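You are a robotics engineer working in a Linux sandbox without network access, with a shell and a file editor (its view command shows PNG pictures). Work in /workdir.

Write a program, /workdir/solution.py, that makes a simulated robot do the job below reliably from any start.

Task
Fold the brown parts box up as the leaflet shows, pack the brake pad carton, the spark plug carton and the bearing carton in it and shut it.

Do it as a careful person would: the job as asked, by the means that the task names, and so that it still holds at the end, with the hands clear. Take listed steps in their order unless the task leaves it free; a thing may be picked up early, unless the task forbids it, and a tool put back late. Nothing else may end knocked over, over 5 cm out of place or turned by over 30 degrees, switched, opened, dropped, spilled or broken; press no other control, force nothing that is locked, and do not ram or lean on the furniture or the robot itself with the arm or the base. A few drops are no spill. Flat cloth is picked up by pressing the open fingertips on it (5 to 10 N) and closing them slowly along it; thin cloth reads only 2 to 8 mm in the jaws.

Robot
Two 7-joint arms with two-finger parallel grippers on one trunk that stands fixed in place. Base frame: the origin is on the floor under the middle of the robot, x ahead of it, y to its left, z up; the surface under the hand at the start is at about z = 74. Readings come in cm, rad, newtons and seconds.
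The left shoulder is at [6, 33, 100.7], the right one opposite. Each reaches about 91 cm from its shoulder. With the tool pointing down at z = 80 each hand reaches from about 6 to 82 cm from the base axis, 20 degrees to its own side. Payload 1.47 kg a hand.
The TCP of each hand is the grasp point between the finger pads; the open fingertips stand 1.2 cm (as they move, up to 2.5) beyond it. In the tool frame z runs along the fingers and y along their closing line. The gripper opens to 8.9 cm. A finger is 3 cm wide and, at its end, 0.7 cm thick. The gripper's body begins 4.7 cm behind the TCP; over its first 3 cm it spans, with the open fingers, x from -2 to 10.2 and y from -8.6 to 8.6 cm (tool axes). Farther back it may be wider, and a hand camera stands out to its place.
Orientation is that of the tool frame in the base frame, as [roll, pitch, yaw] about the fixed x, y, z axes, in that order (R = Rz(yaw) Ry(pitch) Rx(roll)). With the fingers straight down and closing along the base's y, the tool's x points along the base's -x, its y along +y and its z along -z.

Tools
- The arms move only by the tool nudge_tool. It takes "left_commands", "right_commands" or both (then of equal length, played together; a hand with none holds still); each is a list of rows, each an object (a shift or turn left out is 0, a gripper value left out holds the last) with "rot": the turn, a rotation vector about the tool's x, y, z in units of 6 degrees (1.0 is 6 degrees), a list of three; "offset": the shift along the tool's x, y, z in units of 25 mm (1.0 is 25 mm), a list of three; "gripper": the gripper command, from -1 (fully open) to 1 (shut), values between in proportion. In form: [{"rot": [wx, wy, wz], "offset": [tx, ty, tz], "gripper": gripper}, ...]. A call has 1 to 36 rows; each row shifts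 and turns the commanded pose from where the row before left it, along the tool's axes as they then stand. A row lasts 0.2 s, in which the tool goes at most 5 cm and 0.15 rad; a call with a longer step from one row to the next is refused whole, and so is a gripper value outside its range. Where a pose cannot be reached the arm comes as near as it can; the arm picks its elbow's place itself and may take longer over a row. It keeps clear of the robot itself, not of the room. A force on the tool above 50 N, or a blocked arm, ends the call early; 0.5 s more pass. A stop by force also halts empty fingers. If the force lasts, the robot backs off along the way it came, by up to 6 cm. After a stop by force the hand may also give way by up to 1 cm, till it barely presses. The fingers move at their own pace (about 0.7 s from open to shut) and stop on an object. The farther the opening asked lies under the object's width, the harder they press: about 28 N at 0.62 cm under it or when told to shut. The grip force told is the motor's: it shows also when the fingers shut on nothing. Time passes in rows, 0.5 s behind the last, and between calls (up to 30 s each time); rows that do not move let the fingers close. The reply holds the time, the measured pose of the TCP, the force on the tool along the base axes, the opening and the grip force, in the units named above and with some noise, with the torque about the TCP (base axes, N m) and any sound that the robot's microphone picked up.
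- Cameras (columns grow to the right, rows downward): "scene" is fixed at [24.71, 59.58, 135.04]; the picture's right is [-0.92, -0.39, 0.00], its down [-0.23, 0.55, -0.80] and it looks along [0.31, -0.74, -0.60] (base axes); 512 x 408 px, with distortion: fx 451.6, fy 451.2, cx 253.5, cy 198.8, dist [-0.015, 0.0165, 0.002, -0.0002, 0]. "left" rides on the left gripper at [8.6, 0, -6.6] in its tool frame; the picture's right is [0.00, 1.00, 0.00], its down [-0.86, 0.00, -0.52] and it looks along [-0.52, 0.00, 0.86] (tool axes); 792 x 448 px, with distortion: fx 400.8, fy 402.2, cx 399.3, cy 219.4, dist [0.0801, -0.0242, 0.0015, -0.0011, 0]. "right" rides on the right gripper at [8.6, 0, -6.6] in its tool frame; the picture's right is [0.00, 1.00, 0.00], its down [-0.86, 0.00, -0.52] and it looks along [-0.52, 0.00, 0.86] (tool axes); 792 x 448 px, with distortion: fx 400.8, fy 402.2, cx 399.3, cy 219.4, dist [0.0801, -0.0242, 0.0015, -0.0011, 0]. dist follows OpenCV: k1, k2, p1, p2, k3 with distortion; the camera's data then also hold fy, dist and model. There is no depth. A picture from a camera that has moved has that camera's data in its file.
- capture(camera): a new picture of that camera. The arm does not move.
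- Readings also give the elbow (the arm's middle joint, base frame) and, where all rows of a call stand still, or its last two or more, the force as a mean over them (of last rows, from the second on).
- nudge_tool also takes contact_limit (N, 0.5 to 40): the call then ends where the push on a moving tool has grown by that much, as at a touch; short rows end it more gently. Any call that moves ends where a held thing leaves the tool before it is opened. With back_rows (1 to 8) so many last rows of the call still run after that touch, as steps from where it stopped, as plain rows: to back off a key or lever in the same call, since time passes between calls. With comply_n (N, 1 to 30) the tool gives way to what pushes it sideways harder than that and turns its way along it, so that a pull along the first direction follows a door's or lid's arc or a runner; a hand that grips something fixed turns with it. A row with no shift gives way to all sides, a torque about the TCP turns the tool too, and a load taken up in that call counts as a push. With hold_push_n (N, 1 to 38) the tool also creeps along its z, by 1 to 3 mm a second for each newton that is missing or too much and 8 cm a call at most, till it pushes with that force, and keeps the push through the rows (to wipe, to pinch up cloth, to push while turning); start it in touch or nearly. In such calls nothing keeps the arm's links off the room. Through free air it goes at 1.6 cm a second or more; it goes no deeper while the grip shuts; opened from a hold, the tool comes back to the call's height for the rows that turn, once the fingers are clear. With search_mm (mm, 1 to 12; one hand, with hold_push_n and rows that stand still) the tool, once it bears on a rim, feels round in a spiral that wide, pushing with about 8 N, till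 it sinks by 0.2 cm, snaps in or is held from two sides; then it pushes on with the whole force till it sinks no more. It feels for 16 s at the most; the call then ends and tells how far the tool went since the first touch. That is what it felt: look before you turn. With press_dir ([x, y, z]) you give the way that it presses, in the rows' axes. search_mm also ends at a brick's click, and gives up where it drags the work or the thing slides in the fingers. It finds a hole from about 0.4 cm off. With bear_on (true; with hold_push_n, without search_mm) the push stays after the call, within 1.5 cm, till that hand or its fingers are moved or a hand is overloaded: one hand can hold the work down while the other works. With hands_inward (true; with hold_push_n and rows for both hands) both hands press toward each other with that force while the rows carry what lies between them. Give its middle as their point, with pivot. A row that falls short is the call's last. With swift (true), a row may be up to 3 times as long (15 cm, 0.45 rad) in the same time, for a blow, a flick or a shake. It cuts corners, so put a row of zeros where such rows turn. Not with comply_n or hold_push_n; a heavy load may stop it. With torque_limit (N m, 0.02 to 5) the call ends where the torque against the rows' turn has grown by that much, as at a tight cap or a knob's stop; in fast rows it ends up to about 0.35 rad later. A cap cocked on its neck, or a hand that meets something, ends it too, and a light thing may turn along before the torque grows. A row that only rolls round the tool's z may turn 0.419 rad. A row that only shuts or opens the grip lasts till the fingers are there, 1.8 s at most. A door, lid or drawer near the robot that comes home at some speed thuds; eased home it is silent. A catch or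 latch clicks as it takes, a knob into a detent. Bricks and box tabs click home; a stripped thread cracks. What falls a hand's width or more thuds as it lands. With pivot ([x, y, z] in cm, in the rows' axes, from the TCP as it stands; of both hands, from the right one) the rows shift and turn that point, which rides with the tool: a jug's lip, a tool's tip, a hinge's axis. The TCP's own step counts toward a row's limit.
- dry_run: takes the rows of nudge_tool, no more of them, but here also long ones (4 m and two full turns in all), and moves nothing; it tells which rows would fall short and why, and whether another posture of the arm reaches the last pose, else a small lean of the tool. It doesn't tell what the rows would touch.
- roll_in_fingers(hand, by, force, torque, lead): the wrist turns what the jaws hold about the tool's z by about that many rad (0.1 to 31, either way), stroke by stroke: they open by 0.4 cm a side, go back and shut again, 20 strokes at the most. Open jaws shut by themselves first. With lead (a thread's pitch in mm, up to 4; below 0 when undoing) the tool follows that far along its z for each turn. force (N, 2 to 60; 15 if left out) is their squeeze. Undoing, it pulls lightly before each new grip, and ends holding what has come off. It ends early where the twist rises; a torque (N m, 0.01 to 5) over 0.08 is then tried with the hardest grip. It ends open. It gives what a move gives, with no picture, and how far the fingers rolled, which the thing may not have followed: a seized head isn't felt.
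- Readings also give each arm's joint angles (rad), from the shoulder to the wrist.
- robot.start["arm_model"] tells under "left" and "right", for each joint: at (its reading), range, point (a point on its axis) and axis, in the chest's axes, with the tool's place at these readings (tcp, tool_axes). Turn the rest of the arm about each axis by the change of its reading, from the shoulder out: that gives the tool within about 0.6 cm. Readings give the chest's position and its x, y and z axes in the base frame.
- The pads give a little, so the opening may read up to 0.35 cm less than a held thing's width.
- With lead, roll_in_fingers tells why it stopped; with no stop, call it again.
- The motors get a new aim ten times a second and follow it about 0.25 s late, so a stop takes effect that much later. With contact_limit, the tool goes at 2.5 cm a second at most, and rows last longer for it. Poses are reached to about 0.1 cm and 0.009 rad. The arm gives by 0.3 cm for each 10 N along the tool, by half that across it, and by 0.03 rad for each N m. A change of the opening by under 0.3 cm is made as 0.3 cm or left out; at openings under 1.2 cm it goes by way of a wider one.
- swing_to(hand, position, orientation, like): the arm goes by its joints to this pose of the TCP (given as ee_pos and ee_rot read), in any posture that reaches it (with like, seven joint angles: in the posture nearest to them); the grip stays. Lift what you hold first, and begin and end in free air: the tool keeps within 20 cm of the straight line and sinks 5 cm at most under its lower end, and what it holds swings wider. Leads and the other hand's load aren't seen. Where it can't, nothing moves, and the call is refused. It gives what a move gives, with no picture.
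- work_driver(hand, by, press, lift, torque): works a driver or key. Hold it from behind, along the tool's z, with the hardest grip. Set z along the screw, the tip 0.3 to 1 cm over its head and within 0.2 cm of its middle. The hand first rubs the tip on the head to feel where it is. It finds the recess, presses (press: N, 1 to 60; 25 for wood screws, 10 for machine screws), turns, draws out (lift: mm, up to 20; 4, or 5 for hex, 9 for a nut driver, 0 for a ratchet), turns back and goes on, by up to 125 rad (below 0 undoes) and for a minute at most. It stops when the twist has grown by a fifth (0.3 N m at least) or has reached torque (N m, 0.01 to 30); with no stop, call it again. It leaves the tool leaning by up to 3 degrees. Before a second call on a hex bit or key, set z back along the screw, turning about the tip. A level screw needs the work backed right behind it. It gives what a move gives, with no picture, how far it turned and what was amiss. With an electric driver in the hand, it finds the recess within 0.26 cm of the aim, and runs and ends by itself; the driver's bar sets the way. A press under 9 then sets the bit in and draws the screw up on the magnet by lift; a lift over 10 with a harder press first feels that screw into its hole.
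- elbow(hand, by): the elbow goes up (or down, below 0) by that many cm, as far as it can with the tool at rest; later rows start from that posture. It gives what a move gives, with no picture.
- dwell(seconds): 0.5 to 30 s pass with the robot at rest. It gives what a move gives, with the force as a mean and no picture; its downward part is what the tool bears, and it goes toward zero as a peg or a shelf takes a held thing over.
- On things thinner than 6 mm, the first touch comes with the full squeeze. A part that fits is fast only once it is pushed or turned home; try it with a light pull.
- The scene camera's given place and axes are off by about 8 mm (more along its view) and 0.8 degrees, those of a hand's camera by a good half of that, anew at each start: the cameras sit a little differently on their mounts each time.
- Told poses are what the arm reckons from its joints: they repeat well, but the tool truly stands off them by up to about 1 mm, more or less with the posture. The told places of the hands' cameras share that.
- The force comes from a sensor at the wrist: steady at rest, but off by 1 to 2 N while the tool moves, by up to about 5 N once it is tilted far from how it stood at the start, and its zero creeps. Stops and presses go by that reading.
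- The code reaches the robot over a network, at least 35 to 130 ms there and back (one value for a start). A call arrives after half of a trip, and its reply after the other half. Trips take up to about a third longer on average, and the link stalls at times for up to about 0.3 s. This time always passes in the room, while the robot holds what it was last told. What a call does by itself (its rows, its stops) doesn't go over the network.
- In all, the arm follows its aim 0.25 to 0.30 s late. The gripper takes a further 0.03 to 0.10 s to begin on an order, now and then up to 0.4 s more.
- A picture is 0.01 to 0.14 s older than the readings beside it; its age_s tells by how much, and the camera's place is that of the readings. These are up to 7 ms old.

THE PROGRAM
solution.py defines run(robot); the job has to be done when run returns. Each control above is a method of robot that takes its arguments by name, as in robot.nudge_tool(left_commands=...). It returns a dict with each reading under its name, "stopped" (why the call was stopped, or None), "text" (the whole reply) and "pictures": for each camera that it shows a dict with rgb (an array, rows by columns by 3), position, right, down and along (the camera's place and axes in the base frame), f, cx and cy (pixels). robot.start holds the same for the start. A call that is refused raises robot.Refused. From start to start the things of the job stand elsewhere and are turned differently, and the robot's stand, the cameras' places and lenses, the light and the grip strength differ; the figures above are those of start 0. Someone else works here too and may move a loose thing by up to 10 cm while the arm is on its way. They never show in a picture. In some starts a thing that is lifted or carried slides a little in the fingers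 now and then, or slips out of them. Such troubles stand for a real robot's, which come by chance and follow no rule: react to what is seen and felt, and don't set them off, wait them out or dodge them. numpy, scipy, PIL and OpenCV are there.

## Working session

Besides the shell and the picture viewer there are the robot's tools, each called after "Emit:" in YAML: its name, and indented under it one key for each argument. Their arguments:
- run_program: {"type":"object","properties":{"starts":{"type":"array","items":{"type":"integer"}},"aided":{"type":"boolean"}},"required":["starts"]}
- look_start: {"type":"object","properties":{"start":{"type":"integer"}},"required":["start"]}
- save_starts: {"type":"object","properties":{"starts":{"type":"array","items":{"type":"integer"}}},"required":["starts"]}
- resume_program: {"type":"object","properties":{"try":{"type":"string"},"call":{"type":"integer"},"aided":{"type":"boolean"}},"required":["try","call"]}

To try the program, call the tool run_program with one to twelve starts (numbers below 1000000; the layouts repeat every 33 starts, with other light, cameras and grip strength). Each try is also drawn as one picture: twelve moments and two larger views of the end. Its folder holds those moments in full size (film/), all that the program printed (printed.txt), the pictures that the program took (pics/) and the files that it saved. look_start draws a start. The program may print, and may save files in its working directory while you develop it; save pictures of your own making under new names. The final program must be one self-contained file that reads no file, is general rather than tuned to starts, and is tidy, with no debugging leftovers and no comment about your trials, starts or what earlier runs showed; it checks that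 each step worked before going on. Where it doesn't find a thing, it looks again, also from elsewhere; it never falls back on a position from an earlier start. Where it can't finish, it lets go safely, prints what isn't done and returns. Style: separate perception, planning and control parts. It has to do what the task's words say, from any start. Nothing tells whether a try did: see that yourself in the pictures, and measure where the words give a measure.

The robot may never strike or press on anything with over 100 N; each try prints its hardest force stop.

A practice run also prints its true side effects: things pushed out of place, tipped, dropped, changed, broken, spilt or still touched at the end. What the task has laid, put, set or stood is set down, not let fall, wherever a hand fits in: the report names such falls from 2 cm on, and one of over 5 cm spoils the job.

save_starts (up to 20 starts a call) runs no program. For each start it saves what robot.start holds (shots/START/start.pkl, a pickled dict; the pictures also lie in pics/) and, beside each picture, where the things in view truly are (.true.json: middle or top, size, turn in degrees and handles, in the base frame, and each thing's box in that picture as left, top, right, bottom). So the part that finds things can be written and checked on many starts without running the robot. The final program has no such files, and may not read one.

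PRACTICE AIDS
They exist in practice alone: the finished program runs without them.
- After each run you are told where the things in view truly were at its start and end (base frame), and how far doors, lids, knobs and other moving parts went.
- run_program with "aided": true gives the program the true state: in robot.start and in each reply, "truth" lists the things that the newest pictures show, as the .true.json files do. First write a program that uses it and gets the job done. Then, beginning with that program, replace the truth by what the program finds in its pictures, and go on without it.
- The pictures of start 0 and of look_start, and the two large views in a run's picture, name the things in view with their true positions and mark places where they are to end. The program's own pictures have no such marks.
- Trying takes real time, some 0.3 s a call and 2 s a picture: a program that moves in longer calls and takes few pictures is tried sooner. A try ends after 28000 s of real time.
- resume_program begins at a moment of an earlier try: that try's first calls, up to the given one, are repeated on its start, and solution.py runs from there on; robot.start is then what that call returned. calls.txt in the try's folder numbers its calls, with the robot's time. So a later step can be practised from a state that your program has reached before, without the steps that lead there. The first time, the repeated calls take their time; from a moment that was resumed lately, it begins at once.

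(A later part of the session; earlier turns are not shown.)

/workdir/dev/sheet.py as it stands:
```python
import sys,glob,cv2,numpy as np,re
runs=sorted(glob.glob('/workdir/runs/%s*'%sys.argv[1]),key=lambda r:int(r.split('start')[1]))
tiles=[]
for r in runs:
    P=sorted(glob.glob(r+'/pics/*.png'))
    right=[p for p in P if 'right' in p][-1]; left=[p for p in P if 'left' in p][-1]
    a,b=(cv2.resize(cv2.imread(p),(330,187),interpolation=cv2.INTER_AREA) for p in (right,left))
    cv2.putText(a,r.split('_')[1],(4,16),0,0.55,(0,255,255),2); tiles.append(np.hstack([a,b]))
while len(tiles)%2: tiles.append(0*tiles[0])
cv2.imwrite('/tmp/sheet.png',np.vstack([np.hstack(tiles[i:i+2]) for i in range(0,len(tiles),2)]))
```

Emit:
run_program:
  starts: [330,331,332,333,334,335,336,337,338,339]
  aided: false

```text
start 330: the program ran to its end; ended at 666 s after 271 calls; force stops 0; side effects: none; picture: runs/058_start330/film.png
truly, at the start (base frame, cm): brown parts box middle [50.7, -11.0, 74.1], turned -101.0 degrees; brake pad carton middle [45.9, -38.5, 75.3], turned -63.0 degrees; brown parts box inside top [50.9, -11.1, 74.3], turned -101.0 degrees; spark plug carton middle [41.7, 13.1, 75.2], turned 149.0 degrees; bearing carton middle [53.9, 19.7, 75.0], turned -87.0 degrees; brown parts box left front ear middle [43.4, 1.8, 74.1], turned to -0.0 degrees (shut 90.0, open 0.0); brown parts box right front ear middle [39.2, -20.4, 74.1], turned to -0.0 degrees (shut 90.0, open 0.0); brown parts box left side middle [52.8, 0.1, 74.1], turned to 0.0 degrees (shut 90.0, open 0.0); brown parts box right side middle [48.6, -22.2, 74.1], turned to 0.0 degrees (shut 90.0, open 0.0); brown parts box front wall middle [41.5, -9.3, 74.1], turned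 to -0.0 degrees (shut 90.0, open 0.0); brown parts box wall top middle [39.1, -8.9, 74.1], turned to -0.0 degrees (shut 90.0, open 0.0); brown parts box inner wall middle [36.7, -8.4, 74.1], turned to 0.0 degrees (shut 90.0, open 0.0); brown parts box left back ear middle [61.9, -1.7, 74.1], turned to 0.0 degrees (shut 90.0, open 0.0); brown parts box right back ear middle [57.7, -23.8, 74.1], turned to 0.0 degrees (shut 90.0, open 0.0); brown parts box back wall middle [59.9, -12.8, 74.1], turned to -0.0 degrees (shut 90.0, open 0.0); brown parts box right lid wing middle [66.9, -24.6, 74.1], turned to 0.0 degrees (shut 90.0, open 0.0)
truly, at the end (base frame, cm): brown parts box middle [40.5, 0.0, 74.1], turned -90.0 degrees; brown parts box left lid wing middle [41.0, 8.8, 76.8], turned to 88.7 degrees (shut 90.0, open 0.0); brown parts box right lid wing middle [40.9, -8.7, 76.8], turned to 89.6 degrees (shut 90.0, open 0.0); brown parts box left side middle [40.5, 9.2, 76.3], turned to 90.0 degrees (shut 90.0, open 0.0); brown parts box right side middle [40.5, -9.1, 76.3], turned to 89.3 degrees (shut 90.0, open 0.0); brown parts box lid middle [41.2, 0.0, 78.4], turned to 93.0 degrees (shut 90.0, open 0.0); brown parts box back wall middle [47.8, 0.0, 76.3], turned to 87.1 degrees (shut 90.0, open 0.0); brown parts box wall top middle [33.6, 0.1, 78.5], turned to 82.2 degrees (shut 90.0, open 0.0); brown parts box lid flap middle [34.5, 0.1, 76.7], turned to 86.5 degrees (shut 90.0, open 0.0); brown parts box inner wall middle [34.0, 0.1, 76.4], turned to 96.8 degrees (shut 90.0, open 0.0); brown parts box front wall middle [33.3, 0.1, 76.3], turned to 89.4 degrees (shut 90.0, open 0.0)
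truly, parts that move: brown parts box left front ear turns from 90 (shut) to 0 (open) degrees: -0 at the start, -53.8 to 148.5 on the way, 89.5 at the end; brown parts box right front ear turns from 90 (shut) to 0 (open) degrees: -0 at the start, -38.2 to 149.4 on the way, 89.5 at the end; brown parts box left side turns from 90 (shut) to 0 (open) degrees: 0 at the start, 0 to 154.2 on the way, 90 at the end; brown parts box right side turns from 90 (shut) to 0 (open) degrees: 0 at the start, 0 to 149.7 on the way, 89.3 at the end; brown parts box front wall turns from 90 (shut) to 0 (open) degrees: -0 at the start, -0 to 90.7 on the way, 89.4 at the end; brown parts box wall top turns from 90 (shut) to 0 (open) degrees: -0 at the start, -0 to 98.3 on the way, 82.2 at the end; brown parts box inner wall turns from 90 (shut) to 0 (open) degrees: 0 at the start, 0 to 108.8 on the way, 96.8 at the end; brown parts box left back ear turns from 90 (shut) to 0 (open) degrees: 0 at the start, -53.8 to 172.1 on the way, 89.9 at the end
The box is folded, packed and shut.

start 331: the program ran to its end; ended at 665 s after 266 calls; force stops 0; side effects: none; picture: runs/058_start331/film.png
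truly, at the start (base frame, cm): brown parts box middle [48.6, 14.8, 74.1], turned -102.0 degrees; brake pad carton middle [49.0, -22.0, 75.3], turned -78.0 degrees; brown parts box inside top [48.8, 14.8, 74.3], turned -102.0 degrees; spark plug carton middle [43.0, 37.4, 75.2], turned 152.0 degrees; bearing carton middle [53.7, 34.8, 75.0], turned -93.0 degrees; brown parts box right side middle [46.2, 3.7, 74.1], turned to 0.0 degrees (shut 90.0, open 0.0); brown parts box right back ear middle [55.3, 1.8, 74.1], turned to 0.0 degrees (shut 90.0, open 0.0); brown parts box right front ear middle [36.9, 5.8, 74.1], turned to -0.0 degrees (shut 90.0, open 0.0); brown parts box back wall middle [57.7, 12.8, 74.1], turned to -0.0 degrees (shut 90.0, open 0.0); brown parts box front wall middle [39.5, 16.8, 74.1], turned to -0.0 degrees (shut 90.0, open 0.0); brown parts box right lid wing middle [64.4, 0.8, 74.1], turned to 0.0 degrees (shut 90.0, open 0.0); brown parts box wall top middle [37.1, 17.3, 74.1], turned to -0.0 degrees (shut 90.0, open 0.0); brown parts box inner wall middle [34.7, 17.9, 74.1], turned to 0.0 degrees (shut 90.0, open 0.0); brown parts box lid middle [66.3, 10.9, 74.1], turned to 0.0 degrees (shut 90.0, open 0.0); brown parts box left front ear middle [41.8, 27.9, 74.1], turned to -0.0 degrees (shut 90.0, open 0.0); brown parts box left side middle [51.1, 25.8, 74.1], turned to 0.0 degrees (shut 90.0, open 0.0)
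truly, at the end (base frame, cm): brown parts box middle [39.8, 0.5, 74.1], turned -89.0 degrees; brown parts box right lid wing middle [40.4, -8.3, 76.9], turned to 87.9 degrees (shut 90.0, open 0.0); brown parts box left lid wing middle [40.2, 9.2, 76.9], turned to 88.6 degrees (shut 90.0, open 0.0); brown parts box right side middle [39.9, -8.7, 76.3], turned to 89.6 degrees (shut 90.0, open 0.0); brown parts box right back ear middle [46.7, -6.2, 76.3], turned to 89.3 degrees (shut 90.0, open 0.0); brown parts box left side middle [39.7, 9.6, 76.3], turned to 89.5 degrees (shut 90.0, open 0.0); brown parts box lid middle [40.5, 0.5, 78.5], turned to 92.7 degrees (shut 90.0, open 0.0); brown parts box back wall middle [47.1, 0.5, 76.3], turned to 87.0 degrees (shut 90.0, open 0.0); brown parts box wall top middle [33.0, 0.4, 78.5], turned to 82.9 degrees (shut 90.0, open 0.0); brown parts box lid flap middle [33.8, 0.4, 76.8], turned to 86.7 degrees (shut 90.0, open 0.0); brown parts box inner wall middle [33.4, 0.4, 76.4], turned to 96.1 degrees (shut 90.0, open 0.0); brown parts box front wall middle [32.6, 0.4, 76.3], turned to 89.3 degrees (shut 90.0, open 0.0)
truly, parts that move: brown parts box right side turns from 90 (shut) to 0 (open) degrees: 0 at the start, 0 to 155.1 on the way, 89.6 at the end; brown parts box right back ear turns from 90 (shut) to 0 (open) degrees: 0 at the start, -57.2 to 172.1 on the way, 89.3 at the end; brown parts box right front ear turns from 90 (shut) to 0 (open) degrees: -0 at the start, -57.2 to 148.3 on the way, 89.5 at the end; brown parts box back wall turns from 90 (shut) to 0 (open) degrees: -0 at the start, -0.3 to 90.7 on the way, 87 at the end; brown parts box front wall turns from 90 (shut) to 0 (open) degrees: -0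 at the start, -0 to 90.6 on the way, 89.3 at the end; brown parts box right lid wing turns from 90 (shut) to 0 (open) degrees: 0 at the start, 0 to 165.2 on the way, 87.9 at the end; brown parts box wall top turns from 90 (shut) to 0 (open) degrees: -0 at the start, -0 to 98.5 on the way, 82.9 at the end; brown parts box inner wall turns from 90 (shut) to 0 (open) degrees: 0 at the start, 0 to 109 on the way, 96.1 at the end
The box is folded, packed and shut.

start 332: the program ran to its end; ended at 707 s after 289 calls; force stops 0; side effects: none; picture: runs/058_start332/film.png
truly, at the start (base frame, cm): brown parts box middle [56.1, -3.1, 74.1], turned -85.0 degrees; brake pad carton middle [44.1, -34.7, 75.3], turned 125.0 degrees; brown parts box inside top [56.3, -3.1, 74.3], turned -85.0 degrees; spark plug carton middle [42.8, 19.0, 75.2], turned 38.0 degrees; bearing carton middle [51.6, 16.6, 75.0], turned -98.0 degrees; brown parts box right front ear middle [47.7, -15.2, 74.1], turned to -0.0 degrees (shut 90.0, open 0.0); brown parts box inner wall middle [41.9, -4.4, 74.1], turned to 0.0 degrees (shut 90.0, open 0.0); brown parts box wall top middle [44.4, -4.1, 74.1], turned to -0.0 degrees (shut 90.0, open 0.0); brown parts box front wall middle [46.9, -3.9, 74.1], turned to -0.0 degrees (shut 90.0, open 0.0); brown parts box right side middle [57.2, -14.4, 74.1], turned to 0.0 degrees (shut 90.0, open 0.0); brown parts box left front ear middle [45.6, 7.3, 74.1], turned to -0.0 degrees (shut 90.0, open 0.0); brown parts box left side middle [55.1, 8.2, 74.1], turned to 0.0 degrees (shut 90.0, open 0.0); brown parts box right back ear middle [66.4, -13.5, 74.1], turned to 0.0 degrees (shut 90.0, open 0.0); brown parts box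 back wall middle [65.4, -2.2, 74.1], turned to -0.0 degrees (shut 90.0, open 0.0); brown parts box left back ear middle [64.3, 9.0, 74.1], turned to 0.0 degrees (shut 90.0, open 0.0); brown parts box right lid wing middle [75.4, -11.7, 74.1], turned to 0.0 degrees (shut 90.0, open 0.0)
truly, at the end (base frame, cm): brown parts box middle [40.1, -0.4, 74.1], turned -90.0 degrees; brown parts box right lid wing middle [40.6, -9.1, 76.8], turned to 89.0 degrees (shut 90.0, open 0.0); brown parts box left lid wing middle [40.5, 8.4, 76.8], turned to 88.7 degrees (shut 90.0, open 0.0); brown parts box right side middle [40.1, -9.5, 76.3], turned to 89.9 degrees (shut 90.0, open 0.0); brown parts box left side middle [40.0, 8.8, 76.3], turned to 89.8 degrees (shut 90.0, open 0.0); brown parts box lid middle [40.8, -0.4, 78.4], turned to 93.4 degrees (shut 90.0, open 0.0); brown parts box back wall middle [47.4, -0.3, 76.3], turned to 87.2 degrees (shut 90.0, open 0.0); brown parts box wall top middle [33.2, -0.4, 78.5], turned to 81.1 degrees (shut 90.0, open 0.0); brown parts box lid flap middle [34.1, -0.4, 76.6], turned to 86.1 degrees (shut 90.0, open 0.0); brown parts box inner wall middle [33.6, -0.4, 76.4], turned to 97.8 degrees (shut 90.0, open 0.0); brown parts box front wall middle [32.9, -0.4, 76.3], turned to 89.4 degrees (shut 90.0, open 0.0)
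truly, parts that move: brown parts box right front ear turns from 90 (shut) to 0 (open) degrees: -0 at the start, -58.1 to 148.9 on the way, 89.5 at the end; brown parts box inner wall turns from 90 (shut) to 0 (open) degrees: 0 at the start, 0 to 108.3 on the way, 97.8 at the end; brown parts box wall top turns from 90 (shut) to 0 (open) degrees: -0 at the start, -0 to 98.5 on the way, 81.1 at the end; brown parts box front wall turns from 90 (shut) to 0 (open) degrees: -0 at the start, -0 to 90.7 on the way, 89.4 at the end; brown parts box right side turns from 90 (shut) to 0 (open) degrees: 0 at the start, 0 to 155.5 on the way, 89.9 at the end; brown parts box left front ear turns from 90 (shut) to 0 (open) degrees: -0 at the start, -48.6 to 147.6 on the way, 89.5 at the end; brown parts box left side turns from 90 (shut) to 0 (open) degrees: 0 at the start, 0 to 152.6 on the way, 89.8 at the end; brown parts box right back ear turns from 90 (shut) to 0 (open) degrees: 0 at the start, -58 to 172.1 on the way, 90.1 at the end
The box is folded, packed and shut.

start 333: the program ran to its end; ended at 645 s after 248 calls; force stops 0; side effects: none; picture: runs/058_start333/film.png
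truly, at the start (base frame, cm): brown parts box middle [50.5, -0.3, 74.1], turned -74.0 degrees; brake pad carton middle [49.7, -28.4, 75.3], turned -88.0 degrees; brown parts box inside top [50.7, -0.3, 74.3], turned -74.0 degrees; spark plug carton middle [44.0, 28.4, 75.2], turned 92.0 degrees; bearing carton middle [51.2, 26.5, 75.0], turned -80.0 degrees; brown parts box inner wall middle [36.8, -4.2, 74.1], turned to 0.0 degrees (shut 90.0, open 0.0); brown parts box right front ear middle [44.4, -13.8, 74.1], turned to -0.0 degrees (shut 90.0, open 0.0); brown parts box wall top middle [39.1, -3.5, 74.1], turned to -0.0 degrees (shut 90.0, open 0.0); brown parts box front wall middle [41.5, -2.9, 74.1], turned to -0.0 degrees (shut 90.0, open 0.0); brown parts box right side middle [53.6, -11.2, 74.1], turned to 0.0 degrees (shut 90.0, open 0.0); brown parts box left side middle [47.4, 10.6, 74.1], turned to 0.0 degrees (shut 90.0, open 0.0); brown parts box left front ear middle [38.3, 8.0, 74.1], turned to -0.0 degrees (shut 90.0, open 0.0); brown parts box left back ear middle [56.4, 13.1, 74.1], turned to 0.0 degrees (shut 90.0, open 0.0); brown parts box right back ear middle [62.5, -8.7, 74.1], turned to 0.0 degrees (shut 90.0, open 0.0); brown parts box left lid wing middle [65.4, 14.6, 74.1], turned to 0.0 degrees (shut 90.0, open 0.0); brown parts box back wall middle [59.5, 2.2, 74.1], turned to -0.0 degrees (shut 90.0, open 0.0)
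truly, at the end (base frame, cm): brown parts box middle [40.1, -0.2, 74.1], turned -91.0 degrees; brown parts box right lid wing middle [40.5, -8.9, 76.7], turned to 89.1 degrees (shut 90.0, open 0.0); brown parts box left lid wing middle [40.7, 8.5, 76.7], turned to 89.4 degrees (shut 90.0, open 0.0); brown parts box right side middle [40.0, -9.4, 76.3], turned to 90.0 degrees (shut 90.0, open 0.0); brown parts box left side middle [40.3, 8.9, 76.3], turned to 90.0 degrees (shut 90.0, open 0.0); brown parts box lid middle [40.9, -0.2, 78.3], turned to 93.6 degrees (shut 90.0, open 0.0); brown parts box back wall middle [47.4, -0.3, 76.3], turned to 87.2 degrees (shut 90.0, open 0.0); brown parts box wall top middle [33.3, -0.1, 78.5], turned to 83.1 degrees (shut 90.0, open 0.0); brown parts box lid flap middle [34.1, -0.1, 76.5], turned to 85.9 degrees (shut 90.0, open 0.0); brown parts box inner wall middle [33.7, -0.1, 76.4], turned to 95.9 degrees (shut 90.0, open 0.0); brown parts box front wall middle [33.0, -0.1, 76.3], turned to 89.3 degrees (shut 90.0, open 0.0)
truly, parts that move: brown parts box inner wall turns from 90 (shut) to 0 (open) degrees: 0 at the start, 0 to 108.2 on the way, 95.9 at the end; brown parts box right front ear turns from 90 (shut) to 0 (open) degrees: -0 at the start, -61.6 to 149.5 on the way, 89.5 at the end; brown parts box wall top turns from 90 (shut) to 0 (open) degrees: -0 at the start, -0 to 98.7 on the way, 83.1 at the end; brown parts box front wall turns from 90 (shut) to 0 (open) degrees: -0 at the start, -0 to 90.7 on the way, 89.3 at the end; brown parts box right side turns from 90 (shut) to 0 (open) degrees: 0 at the start, 0 to 156.5 on the way, 90 at the end; brown parts box left side turns from 90 (shut) to 0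 (open) degrees: 0 at the start, 0 to 152.8 on the way, 90 at the end; brown parts box left front ear turns from 90 (shut) to 0 (open) degrees: -0 at the start, -49.1 to 149.7 on the way, 89.5 at the end; brown parts box left back ear turns from 90 (shut) to 0 (open) degrees: 0 at the start, -49.1 to 172.1 on the way, 90.2 at the end
The box is folded, packed and shut.

start 334: the program ran to its end; ended at 668 s after 271 calls; force stops 0; side effects: none; picture: runs/058_start334/film.png
truly, at the start (base frame, cm): brown parts box middle [52.6, -9.5, 74.1], turned -128.0 degrees; brake pad carton middle [46.3, -44.5, 75.3], turned -168.0 degrees; brown parts box inside top [52.7, -9.6, 74.3], turned -128.0 degrees; spark plug carton middle [41.6, 10.9, 75.2], turned 34.0 degrees; bearing carton middle [52.5, 13.0, 75.0], turned -85.0 degrees; brown parts box right back ear middle [53.1, -24.1, 74.1], turned to 0.0 degrees (shut 90.0, open 0.0); brown parts box inner wall middle [41.3, -0.8, 74.1], turned to 0.0 degrees (shut 90.0, open 0.0); brown parts box right side middle [45.7, -18.4, 74.1], turned to 0.0 degrees (shut 90.0, open 0.0); brown parts box wall top middle [43.2, -2.3, 74.1], turned to -0.0 degrees (shut 90.0, open 0.0); brown parts box right lid wing middle [60.9, -28.8, 74.1], turned to 0.0 degrees (shut 90.0, open 0.0); brown parts box front wall middle [45.2, -3.8, 74.1], turned to -0.0 degrees (shut 90.0, open 0.0); brown parts box left front ear middle [51.9, 5.3, 74.1], turned to -0.0 degrees (shut 90.0, open 0.0); brown parts box right front ear middle [38.2, -12.6, 74.1], turned to -0.0 degrees (shut 90.0, open 0.0); brown parts box back wall middle [60.0, -15.1, 74.1], turned to -0.0 degrees (shut 90.0, open 0.0);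 brown parts box lid middle [67.0, -20.5, 74.1], turned to 0.0 degrees (shut 90.0, open 0.0); brown parts box left side middle [59.5, -0.5, 74.1], turned to 0.0 degrees (shut 90.0, open 0.0)
truly, at the end (base frame, cm): brown parts box middle [39.9, 0.1, 74.1], turned -88.0 degrees; brown parts box right lid wing middle [40.6, -8.6, 76.8], turned to 88.8 degrees (shut 90.0, open 0.0); brown parts box left lid wing middle [40.0, 8.8, 76.8], turned to 88.7 degrees (shut 90.0, open 0.0); brown parts box right side middle [40.2, -9.0, 76.3], turned to 89.9 degrees (shut 90.0, open 0.0); brown parts box left side middle [39.5, 9.2, 76.3], turned to 90.0 degrees (shut 90.0, open 0.0); brown parts box lid middle [40.6, 0.1, 78.4], turned to 93.2 degrees (shut 90.0, open 0.0); brown parts box back wall middle [47.1, 0.4, 76.3], turned to 87.0 degrees (shut 90.0, open 0.0); brown parts box wall top middle [33.0, -0.1, 78.5], turned to 81.4 degrees (shut 90.0, open 0.0); brown parts box lid flap middle [33.8, -0.1, 76.7], turned to 86.3 degrees (shut 90.0, open 0.0); brown parts box inner wall middle [33.4, -0.1, 76.4], turned to 97.6 degrees (shut 90.0, open 0.0); brown parts box front wall middle [32.7, -0.2, 76.3], turned to 89.4 degrees (shut 90.0, open 0.0)
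truly, parts that move: brown parts box right back ear turns from 90 (shut) to 0 (open) degrees: 0 at the start, -70.9 to 172.1 on the way, 89.3 at the end; brown parts box inner wall turns from 90 (shut) to 0 (open) degrees: 0 at the start, 0 to 109.3 on the way, 97.6 at the end; brown parts box right side turns from 90 (shut) to 0 (open) degrees: 0 at the start, 0 to 158.9 on the way, 89.9 at the end; brown parts box wall top turns from 90 (shut) to 0 (open) degrees: -0 at the start, -0 to 98.4 on the way, 81.4 at the end; brown parts box right lid wing turns from 90 (shut) to 0 (open) degrees: 0 at the start, 0 to 166.6 on the way, 88.8 at the end; brown parts box front wall turns from 90 (shut) to 0 (open) degrees: -0 at the start, -0 to 90.7 on the way, 89.4 at the end; brown parts box left front ear turns from 90 (shut) to 0 (open) degrees: -0 at the start, -53 to 147.8 on the way, 89.5 at the end; brown parts box right front ear turns from 90 (shut) to 0 (open) degrees: -0 at the start, -71 to 150.4 on the way, 89.5 at the end
The box is folded, packed and shut.

start 335: the program ran to its end; ended at 688 s after 270 calls; force stops 0; side effects: none; picture: runs/058_start335/film.png
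truly, at the start (base frame, cm): brown parts box middle [52.8, -1.5, 74.1], turned -120.0 degrees; brake pad carton middle [50.0, -21.7, 75.3], turned 73.0 degrees; brown parts box inside top [52.9, -1.6, 74.3], turned -120.0 degrees; spark plug carton middle [46.6, 25.9, 75.2], turned 178.0 degrees; bearing carton middle [57.7, 29.6, 75.0], turned -71.0 degrees; brown parts box right side middle [47.2, -11.4, 74.1], turned to 0.0 degrees (shut 90.0, open 0.0); brown parts box right front ear middle [38.9, -6.7, 74.1], turned to -0.0 degrees (shut 90.0, open 0.0); brown parts box right back ear middle [55.3, -15.9, 74.1], turned to 0.0 degrees (shut 90.0, open 0.0); brown parts box front wall middle [44.7, 3.1, 74.1], turned to -0.0 degrees (shut 90.0, open 0.0); brown parts box back wall middle [60.9, -6.1, 74.1], turned to -0.0 degrees (shut 90.0, open 0.0); brown parts box wall top middle [42.5, 4.3, 74.1], turned to -0.0 degrees (shut 90.0, open 0.0); brown parts box right lid wing middle [63.7, -19.6, 74.1], turned to 0.0 degrees (shut 90.0, open 0.0); brown parts box inner wall middle [40.4, 5.5, 74.1], turned to 0.0 degrees (shut 90.0, open 0.0); brown parts box lid middle [68.6, -10.5, 74.1], turned to 0.0 degrees (shut 90.0, open 0.0); brown parts box left front ear middle [50.1, 13.0, 74.1], turned to -0.0 degrees (shut 90.0, open 0.0); brown parts box left side middle [58.4, 8.3, 74.1], turned to 0.0 degrees (shut 90.0, open 0.0)
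truly, at the end (base frame, cm): brown parts box middle [43.9, -0.1, 74.1], turned -88.0 degrees; brown parts box left lid wing middle [44.1, 8.6, 76.8], turned to 88.5 degrees (shut 90.0, open 0.0); brown parts box right lid wing middle [44.7, -8.8, 76.8], turned to 88.8 degrees (shut 90.0, open 0.0); brown parts box left side middle [43.6, 9.0, 76.3], turned to 89.6 degrees (shut 90.0, open 0.0); brown parts box right side middle [44.3, -9.3, 76.3], turned to 89.8 degrees (shut 90.0, open 0.0); brown parts box lid middle [44.6, -0.1, 78.4], turned to 93.2 degrees (shut 90.0, open 0.0); brown parts box back wall middle [51.2, 0.1, 76.3], turned to 87.2 degrees (shut 90.0, open 0.0); brown parts box wall top middle [37.1, -0.3, 78.5], turned to 83.3 degrees (shut 90.0, open 0.0); brown parts box lid flap middle [37.9, -0.3, 76.6], turned to 86.4 degrees (shut 90.0, open 0.0); brown parts box inner wall middle [37.5, -0.3, 76.4], turned to 95.7 degrees (shut 90.0, open 0.0); brown parts box front wall middle [36.8, -0.4, 76.3], turned to 89.3 degrees (shut 90.0, open 0.0)
truly, parts that move: brown parts box right side turns from 90 (shut) to 0 (open) degrees: 0 at the start, 0 to 155.5 on the way, 89.8 at the end; brown parts box right front ear turns from 90 (shut) to 0 (open) degrees: -0 at the start, -58.1 to 149.9 on the way, 89.5 at the end; brown parts box right back ear turns from 90 (shut) to 0 (open) degrees: 0 at the start, -58.1 to 172.1 on the way, 90.3 at the end; brown parts box front wall turns from 90 (shut) to 0 (open) degrees: -0 at the start, -0 to 90.7 on the way, 89.3 at the end; brown parts box back wall turns from 90 (shut) to 0 (open) degrees: -0 at the start, -0.2 to 90.7 on the way, 87.2 at the end; brown parts box wall top turns from 90 (shut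) to 0 (open) degrees: -0 at the start, -0 to 98.6 on the way, 83.3 at the end; brown parts box right lid wing turns from 90 (shut) to 0 (open) degrees: 0 at the start, 0 to 164.9 on the way, 88.8 at the end; brown parts box inner wall turns from 90 (shut) to 0 (open) degrees: 0 at the start, 0 to 108.8 on the way, 95.7 at the end
The box is folded, packed and shut.

start 336: the program ran to its end; ended at 732 s after 296 calls; force stops 0; side effects: none; picture: runs/058_start336/film.png
truly, at the start (base frame, cm): brown parts box middle [48.7, -8.4, 74.1], turned -77.0 degrees; brake pad carton middle [55.2, -42.8, 75.3], turned 94.0 degrees; brown parts box inside top [48.9, -8.3, 74.3], turned -77.0 degrees; spark plug carton middle [50.2, 13.6, 75.2], turned -42.0 degrees; bearing carton middle [58.9, 14.4, 75.0], turned -98.0 degrees; brown parts box right front ear middle [41.9, -21.5, 74.1], turned to -0.0 degrees (shut 90.0, open 0.0); brown parts box left front ear middle [37.0, 0.6, 74.1], turned to -0.0 degrees (shut 90.0, open 0.0); brown parts box right side middle [51.2, -19.4, 74.1], turned to 0.0 degrees (shut 90.0, open 0.0); brown parts box front wall middle [39.6, -10.4, 74.1], turned to -0.0 degrees (shut 90.0, open 0.0); brown parts box wall top middle [37.2, -10.9, 74.1], turned to -0.0 degrees (shut 90.0, open 0.0); brown parts box left side middle [46.3, 2.7, 74.1], turned to 0.0 degrees (shut 90.0, open 0.0); brown parts box inner wall middle [34.8, -11.5, 74.1], turned to -0.0 degrees (shut 90.0, open 0.0); brown parts box left back ear middle [55.3, 4.7, 74.1], turned to 0.0 degrees (shut 90.0, open 0.0); brown parts box right back ear middle [60.2, -17.4, 74.1], turned to 0.0 degrees (shut 90.0, open 0.0); brown parts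 box back wall middle [57.8, -6.3, 74.1], turned to -0.0 degrees (shut 90.0, open 0.0); brown parts box left lid wing middle [64.5, 5.7, 74.1], turned to 0.0 degrees (shut 90.0, open 0.0)
truly, at the end (base frame, cm): brown parts box right lid wing middle [43.2, -8.7, 76.8], turned to 88.3 degrees (shut 90.0, open 0.0); brown parts box left lid wing middle [43.7, 8.7, 76.8], turned to 89.1 degrees (shut 90.0, open 0.0); brown parts box right side middle [42.8, -9.1, 76.3], turned to 89.7 degrees (shut 90.0, open 0.0); brown parts box left side middle [43.2, 9.2, 76.3], turned to 90.2 degrees (shut 90.0, open 0.0); brown parts box lid middle [43.7, 0.0, 78.4], turned to 93.2 degrees (shut 90.0, open 0.0); brown parts box back wall middle [50.3, -0.2, 76.3], turned to 87.2 degrees (shut 90.0, open 0.0); brown parts box wall top middle [36.2, 0.2, 78.5], turned to 82.8 degrees (shut 90.0, open 0.0); brown parts box lid flap middle [37.0, 0.2, 76.6], turned to 86.3 degrees (shut 90.0, open 0.0); brown parts box inner wall middle [36.5, 0.2, 76.4], turned to 96.2 degrees (shut 90.0, open 0.0); brown parts box front wall middle [35.8, 0.2, 76.3], turned to 89.4 degrees (shut 90.0, open 0.0)
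truly, parts that move: brown parts box right front ear turns from 90 (shut) to 0 (open) degrees: -0 at the start, -54.8 to 150 on the way, 89.5 at the end; brown parts box left front ear turns from 90 (shut) to 0 (open) degrees: -0 at the start, -52.8 to 149.8 on the way, 89.5 at the end; brown parts box right side turns from 90 (shut) to 0 (open) degrees: 0 at the start, 0 to 154.4 on the way, 89.7 at the end; brown parts box front wall turns from 90 (shut) to 0 (open) degrees: -0 at the start, -0 to 90.7 on the way, 89.4 at the end; brown parts box wall top turns from 90 (shut) to 0 (open) degrees: -0 at the start, -0 to 98.4 on the way, 82.8 at the end; brown parts box left side turns from 90 (shut) to 0 (open) degrees: 0 at the start, 0 to 153.9 on the way, 90.2 at the end; brown parts box inner wall turns from 90 (shut) to 0 (open) degrees: -0 at the start, -0 to 109.5 on the way, 96.2 at the end; brown parts box left back ear turns from 90 (shut) to 0 (open) degrees: 0 at the start, -52.8 to 172.1 on the way, 90.3 at the end
The box is folded, packed and shut.

start 337: the program ran to its end; ended at 663 s after 268 calls; force stops 0; side effects: none; picture: runs/058_start337/film.png
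truly, at the start (base frame, cm): brown parts box middle [58.1, 1.1, 74.1], turned -80.0 degrees; brake pad carton middle [55.2, -20.6, 75.3], turned 176.0 degrees; brown parts box inside top [58.3, 1.1, 74.3], turned -80.0 degrees; spark plug carton middle [50.2, 23.4, 75.2], turned 12.0 degrees; bearing carton middle [59.1, 28.6, 75.0], turned -79.0 degrees; brown parts box right front ear middle [50.7, -11.7, 74.1], turned to -0.0 degrees (shut 90.0, open 0.0); brown parts box inner wall middle [44.1, -1.4, 74.1], turned to 0.0 degrees (shut 90.0, open 0.0); brown parts box wall top middle [46.5, -0.9, 74.1], turned to -0.0 degrees (shut 90.0, open 0.0); brown parts box left front ear middle [46.8, 10.6, 74.1], turned to -0.0 degrees (shut 90.0, open 0.0); brown parts box front wall middle [49.0, -0.5, 74.1], turned to -0.0 degrees (shut 90.0, open 0.0); brown parts box left side middle [56.2, 12.2, 74.1], turned to 0.0 degrees (shut 90.0, open 0.0); brown parts box right side middle [60.1, -10.1, 74.1], turned to 0.0 degrees (shut 90.0, open 0.0); brown parts box left back ear middle [65.3, 13.8, 74.1], turned to 0.0 degrees (shut 90.0, open 0.0); brown parts box right back ear middle [69.2, -8.4, 74.1], turned to 0.0 degrees (shut 90.0, open 0.0); brown parts box back wall middle [67.3, 2.7, 74.1], turned to -0.0 degrees (shut 90.0, open 0.0); brown parts box left lid wing middle [74.5, 14.4, 74.1], turned to 0.0 degrees (shut 90.0, open 0.0)
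truly, at the end (base frame, cm): brown parts box middle [43.8, 0.0, 74.1], turned -91.0 degrees; brown parts box right lid wing middle [44.1, -8.8, 76.8], turned to 88.0 degrees (shut 90.0, open 0.0); brown parts box left lid wing middle [44.3, 8.7, 76.8], turned to 89.6 degrees (shut 90.0, open 0.0); brown parts box right side middle [43.7, -9.2, 76.3], turned to 89.6 degrees (shut 90.0, open 0.0); brown parts box left side middle [43.9, 9.1, 76.3], turned to 89.9 degrees (shut 90.0, open 0.0); brown parts box lid middle [44.5, 0.0, 78.4], turned to 92.9 degrees (shut 90.0, open 0.0); brown parts box back wall middle [51.1, -0.1, 76.3], turned to 87.1 degrees (shut 90.0, open 0.0); brown parts box wall top middle [36.9, 0.1, 78.5], turned to 81.2 degrees (shut 90.0, open 0.0); brown parts box lid flap middle [37.8, 0.1, 76.7], turned to 86.6 degrees (shut 90.0, open 0.0); brown parts box inner wall middle [37.3, 0.1, 76.4], turned to 97.8 degrees (shut 90.0, open 0.0); brown parts box front wall middle [36.6, 0.1, 76.3], turned to 89.4 degrees (shut 90.0, open 0.0)
truly, parts that move: brown parts box right front ear turns from 90 (shut) to 0 (open) degrees: -0 at the start, -46.5 to 148.4 on the way, 89.5 at the end; brown parts box inner wall turns from 90 (shut) to 0 (open) degrees: 0 at the start, 0 to 108.7 on the way, 97.8 at the end; brown parts box wall top turns from 90 (shut) to 0 (open) degrees: -0 at the start, -0 to 98.3 on the way, 81.2 at the end; brown parts box left front ear turns from 90 (shut) to 0 (open) degrees: -0 at the start, -41.3 to 150.4 on the way, 89.5 at the end; brown parts box front wall turns from 90 (shut) to 0 (open) degrees: -0 at the start, -0 to 90.7 on the way, 89.4 at the end; brown parts box left side turns from 90 (shut)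 to 0 (open) degrees: 0 at the start, 0 to 150.6 on the way, 89.9 at the end; brown parts box right side turns from 90 (shut) to 0 (open) degrees: 0 at the start, 0 to 152.1 on the way, 89.6 at the end; brown parts box left back ear turns from 90 (shut) to 0 (open) degrees: 0 at the start, -41.2 to 172.1 on the way, 90.1 at the end
The box is folded, packed and shut.

start 338: the program ran to its end; ended at 652 s after 255 calls; force stops 0; side effects: none; picture: runs/058_start338/film.png
truly, at the start (base frame, cm): brown parts box middle [56.1, 3.0, 74.1], turned -81.0 degrees; brake pad carton middle [55.1, -26.0, 75.3], turned 98.0 degrees; brown parts box inside top [56.2, 3.0, 74.3], turned -81.0 degrees; spark plug carton middle [47.2, 21.8, 75.2], turned -174.0 degrees; bearing carton middle [57.2, 25.4, 75.0], turned -85.0 degrees; brown parts box right front ear middle [48.3, -9.6, 74.1], turned to -0.0 degrees (shut 90.0, open 0.0); brown parts box right side middle [57.7, -8.2, 74.1], turned to 0.0 degrees (shut 90.0, open 0.0); brown parts box left front ear middle [45.0, 12.8, 74.1], turned to -0.0 degrees (shut 90.0, open 0.0); brown parts box wall top middle [44.4, 1.2, 74.1], turned to -0.0 degrees (shut 90.0, open 0.0); brown parts box front wall middle [46.8, 1.6, 74.1], turned to -0.0 degrees (shut 90.0, open 0.0); brown parts box inner wall middle [42.0, 0.9, 74.1], turned to 0.0 degrees (shut 90.0, open 0.0); brown parts box right back ear middle [66.9, -6.8, 74.1], turned to 0.0 degrees (shut 90.0, open 0.0); brown parts box left side middle [54.4, 14.2, 74.1], turned to 0.0 degrees (shut 90.0, open 0.0); brown parts box left back ear middle [63.5, 15.5, 74.1], turned to 0.0 degrees (shut 90.0, open 0.0); brown parts box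 back wall middle [65.3, 4.4, 74.1], turned to -0.0 degrees (shut 90.0, open 0.0); brown parts box right lid wing middle [75.8, -4.5, 74.1], turned to 0.0 degrees (shut 90.0, open 0.0)
truly, at the end (base frame, cm): brown parts box middle [44.0, -0.1, 74.1], turned -90.0 degrees; brown parts box right lid wing middle [44.5, -8.8, 76.8], turned to 89.4 degrees (shut 90.0, open 0.0); brown parts box left lid wing middle [44.5, 8.6, 76.8], turned to 89.3 degrees (shut 90.0, open 0.0); brown parts box right side middle [44.0, -9.2, 76.3], turned to 90.1 degrees (shut 90.0, open 0.0); brown parts box left side middle [44.1, 9.1, 76.3], turned to 89.7 degrees (shut 90.0, open 0.0); brown parts box lid middle [44.7, -0.1, 78.4], turned to 93.4 degrees (shut 90.0, open 0.0); brown parts box back wall middle [51.3, -0.1, 76.3], turned to 87.2 degrees (shut 90.0, open 0.0); brown parts box wall top middle [37.2, -0.1, 78.5], turned to 81.5 degrees (shut 90.0, open 0.0); brown parts box lid flap middle [38.0, -0.1, 76.6], turned to 86.1 degrees (shut 90.0, open 0.0); brown parts box inner wall middle [37.6, -0.1, 76.4], turned to 97.4 degrees (shut 90.0, open 0.0); brown parts box front wall middle [36.9, -0.1, 76.3], turned to 89.4 degrees (shut 90.0, open 0.0)
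truly, parts that move: brown parts box right front ear turns from 90 (shut) to 0 (open) degrees: -0 at the start, -61.1 to 148.8 on the way, 89.5 at the end; brown parts box right side turns from 90 (shut) to 0 (open) degrees: 0 at the start, 0 to 156.4 on the way, 90.1 at the end; brown parts box left front ear turns from 90 (shut) to 0 (open) degrees: -0 at the start, -49.5 to 148 on the way, 89.5 at the end; brown parts box wall top turns from 90 (shut) to 0 (open) degrees: -0 at the start, -0 to 98.6 on the way, 81.5 at the end; brown parts box front wall turns from 90 (shut) to 0 (open) degrees: -0 at the start, -0 to 90.7 on the way, 89.4 at the end; brown parts box inner wall turns from 90 (shut) to 0 (open) degrees: 0 at the start, 0 to 109.7 on the way, 97.4 at the end; brown parts box right back ear turns from 90 (shut) to 0 (open) degrees: 0 at the start, -61.1 to 172.1 on the way, 90.3 at the end; brown parts box left side turns from 90 (shut) to 0 (open) degrees: 0 at the start, 0 to 153 on the way, 89.7 at the end
The box is folded, packed and shut.

start 339: the program ran to its end; ended at 691 s after 286 calls; force stops 0; side effects: none; picture: runs/058_start339/film.png
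truly, at the start (base frame, cm): brown parts box middle [58.1, -5.7, 74.1], turned -62.0 degrees; brake pad carton middle [58.9, -37.0, 75.3], turned -38.0 degrees; brown parts box inside top [58.3, -5.6, 74.3], turned -62.0 degrees; spark plug carton middle [60.3, 18.0, 75.2], turned -84.0 degrees; bearing carton middle [68.0, 19.2, 75.0], turned -93.0 degrees; brown parts box right front ear middle [54.9, -20.1, 74.1], turned to -0.0 degrees (shut 90.0, open 0.0); brown parts box left side middle [52.9, 4.3, 74.1], turned to 0.0 degrees (shut 90.0, open 0.0); brown parts box left front ear middle [44.5, -0.1, 74.1], turned to -0.0 degrees (shut 90.0, open 0.0); brown parts box right side middle [63.4, -15.7, 74.1], turned to 0.0 degrees (shut 90.0, open 0.0); brown parts box left back ear middle [61.1, 8.6, 74.1], turned to 0.0 degrees (shut 90.0, open 0.0); brown parts box inner wall middle [45.5, -12.3, 74.1], turned to -0.0 degrees (shut 90.0, open 0.0); brown parts box wall top middle [47.7, -11.2, 74.1], turned to -0.0 degrees (shut 90.0, open 0.0); brown parts box front wall middle [49.9, -10.0, 74.1], turned to -0.0 degrees (shut 90.0, open 0.0); brown parts box right back ear middle [71.6, -11.4, 74.1], turned to 0.0 degrees (shut 90.0, open 0.0); brown parts box left lid wing middle [69.7, 12.0, 74.1], turned to 0.0 degrees (shut 90.0, open 0.0); brown parts box back wall middle [66.4, -1.4, 74.1], turned to -0.0 degrees (shut 90.0, open 0.0)
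truly, at the end (base frame, cm): brown parts box middle [51.9, -0.4, 74.1], turned -90.0 degrees; brown parts box right lid wing middle [52.3, -9.2, 76.7], turned to 87.5 degrees (shut 90.0, open 0.0); brown parts box left lid wing middle [52.4, 8.4, 76.7], turned to 87.5 degrees (shut 90.0, open 0.0); brown parts box right side middle [51.9, -9.6, 76.3], turned to 89.9 degrees (shut 90.0, open 0.0); brown parts box left side middle [51.9, 8.7, 76.3], turned to 89.6 degrees (shut 90.0, open 0.0); brown parts box lid middle [52.6, -0.4, 78.4], turned to 93.4 degrees (shut 90.0, open 0.0); brown parts box back wall middle [59.2, -0.4, 76.3], turned to 87.3 degrees (shut 90.0, open 0.0); brown parts box wall top middle [45.1, -0.4, 78.5], turned to 81.2 degrees (shut 90.0, open 0.0); brown parts box lid flap middle [45.9, -0.4, 76.6], turned to 86.2 degrees (shut 90.0, open 0.0); brown parts box inner wall middle [45.4, -0.4, 76.4], turned to 97.8 degrees (shut 90.0, open 0.0); brown parts box front wall middle [44.7, -0.4, 76.3], turned to 89.4 degrees (shut 90.0, open 0.0)
truly, parts that move: brown parts box right front ear turns from 90 (shut) to 0 (open) degrees: -0 at the start, -47.3 to 150.1 on the way, 89.5 at the end; brown parts box left side turns from 90 (shut) to 0 (open) degrees: 0 at the start, 0 to 153.4 on the way, 89.6 at the end; brown parts box left front ear turns from 90 (shut) to 0 (open) degrees: -0 at the start, -51 to 146.8 on the way, 89.5 at the end; brown parts box right side turns from 90 (shut) to 0 (open) degrees: 0 at the start, 0 to 152.3 on the way, 89.9 at the end; brown parts box left back ear turns from 90 (shut) to 0 (open) degrees: 0 at the start, -50.9 to 172 on the way, 90.9 at the end; brown parts box inner wall turns from 90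 (shut) to 0 (open) degrees: -0 at the start, -0 to 109.2 on the way, 97.8 at the end; brown parts box wall top turns from 90 (shut) to 0 (open) degrees: -0 at the start, -0 to 98.3 on the way, 81.2 at the end; brown parts box front wall turns from 90 (shut) to 0 (open) degrees: -0 at the start, -0 to 90.7 on the way, 89.4 at the end
Setback: it slipped out of the left hand.
The box is folded, packed and shut.
```

```bash
cd /workdir; python3 dev/sheet.py 058; for s in 1 2 3 4 5 6 7 8 9 10 11 12; do python3 dev/mock.py $s 0.05 $s 2>&1 | grep -E "Error|Traceback|Stopped|folded, packed" | cut -c1-90; done
```

```text
The box is folded, packed and shut.
The box is folded, packed and shut.
The box is folded, packed and shut.
The box is folded, packed and shut.
The box is folded, packed and shut.
The box is folded, packed and shut.
The box is folded, packed and shut.
The box is folded, packed and shut.
The box is folded, packed and shut.
The box is folded, packed and shut.
The box is folded, packed and shut.
The box is folded, packed and shut.
```

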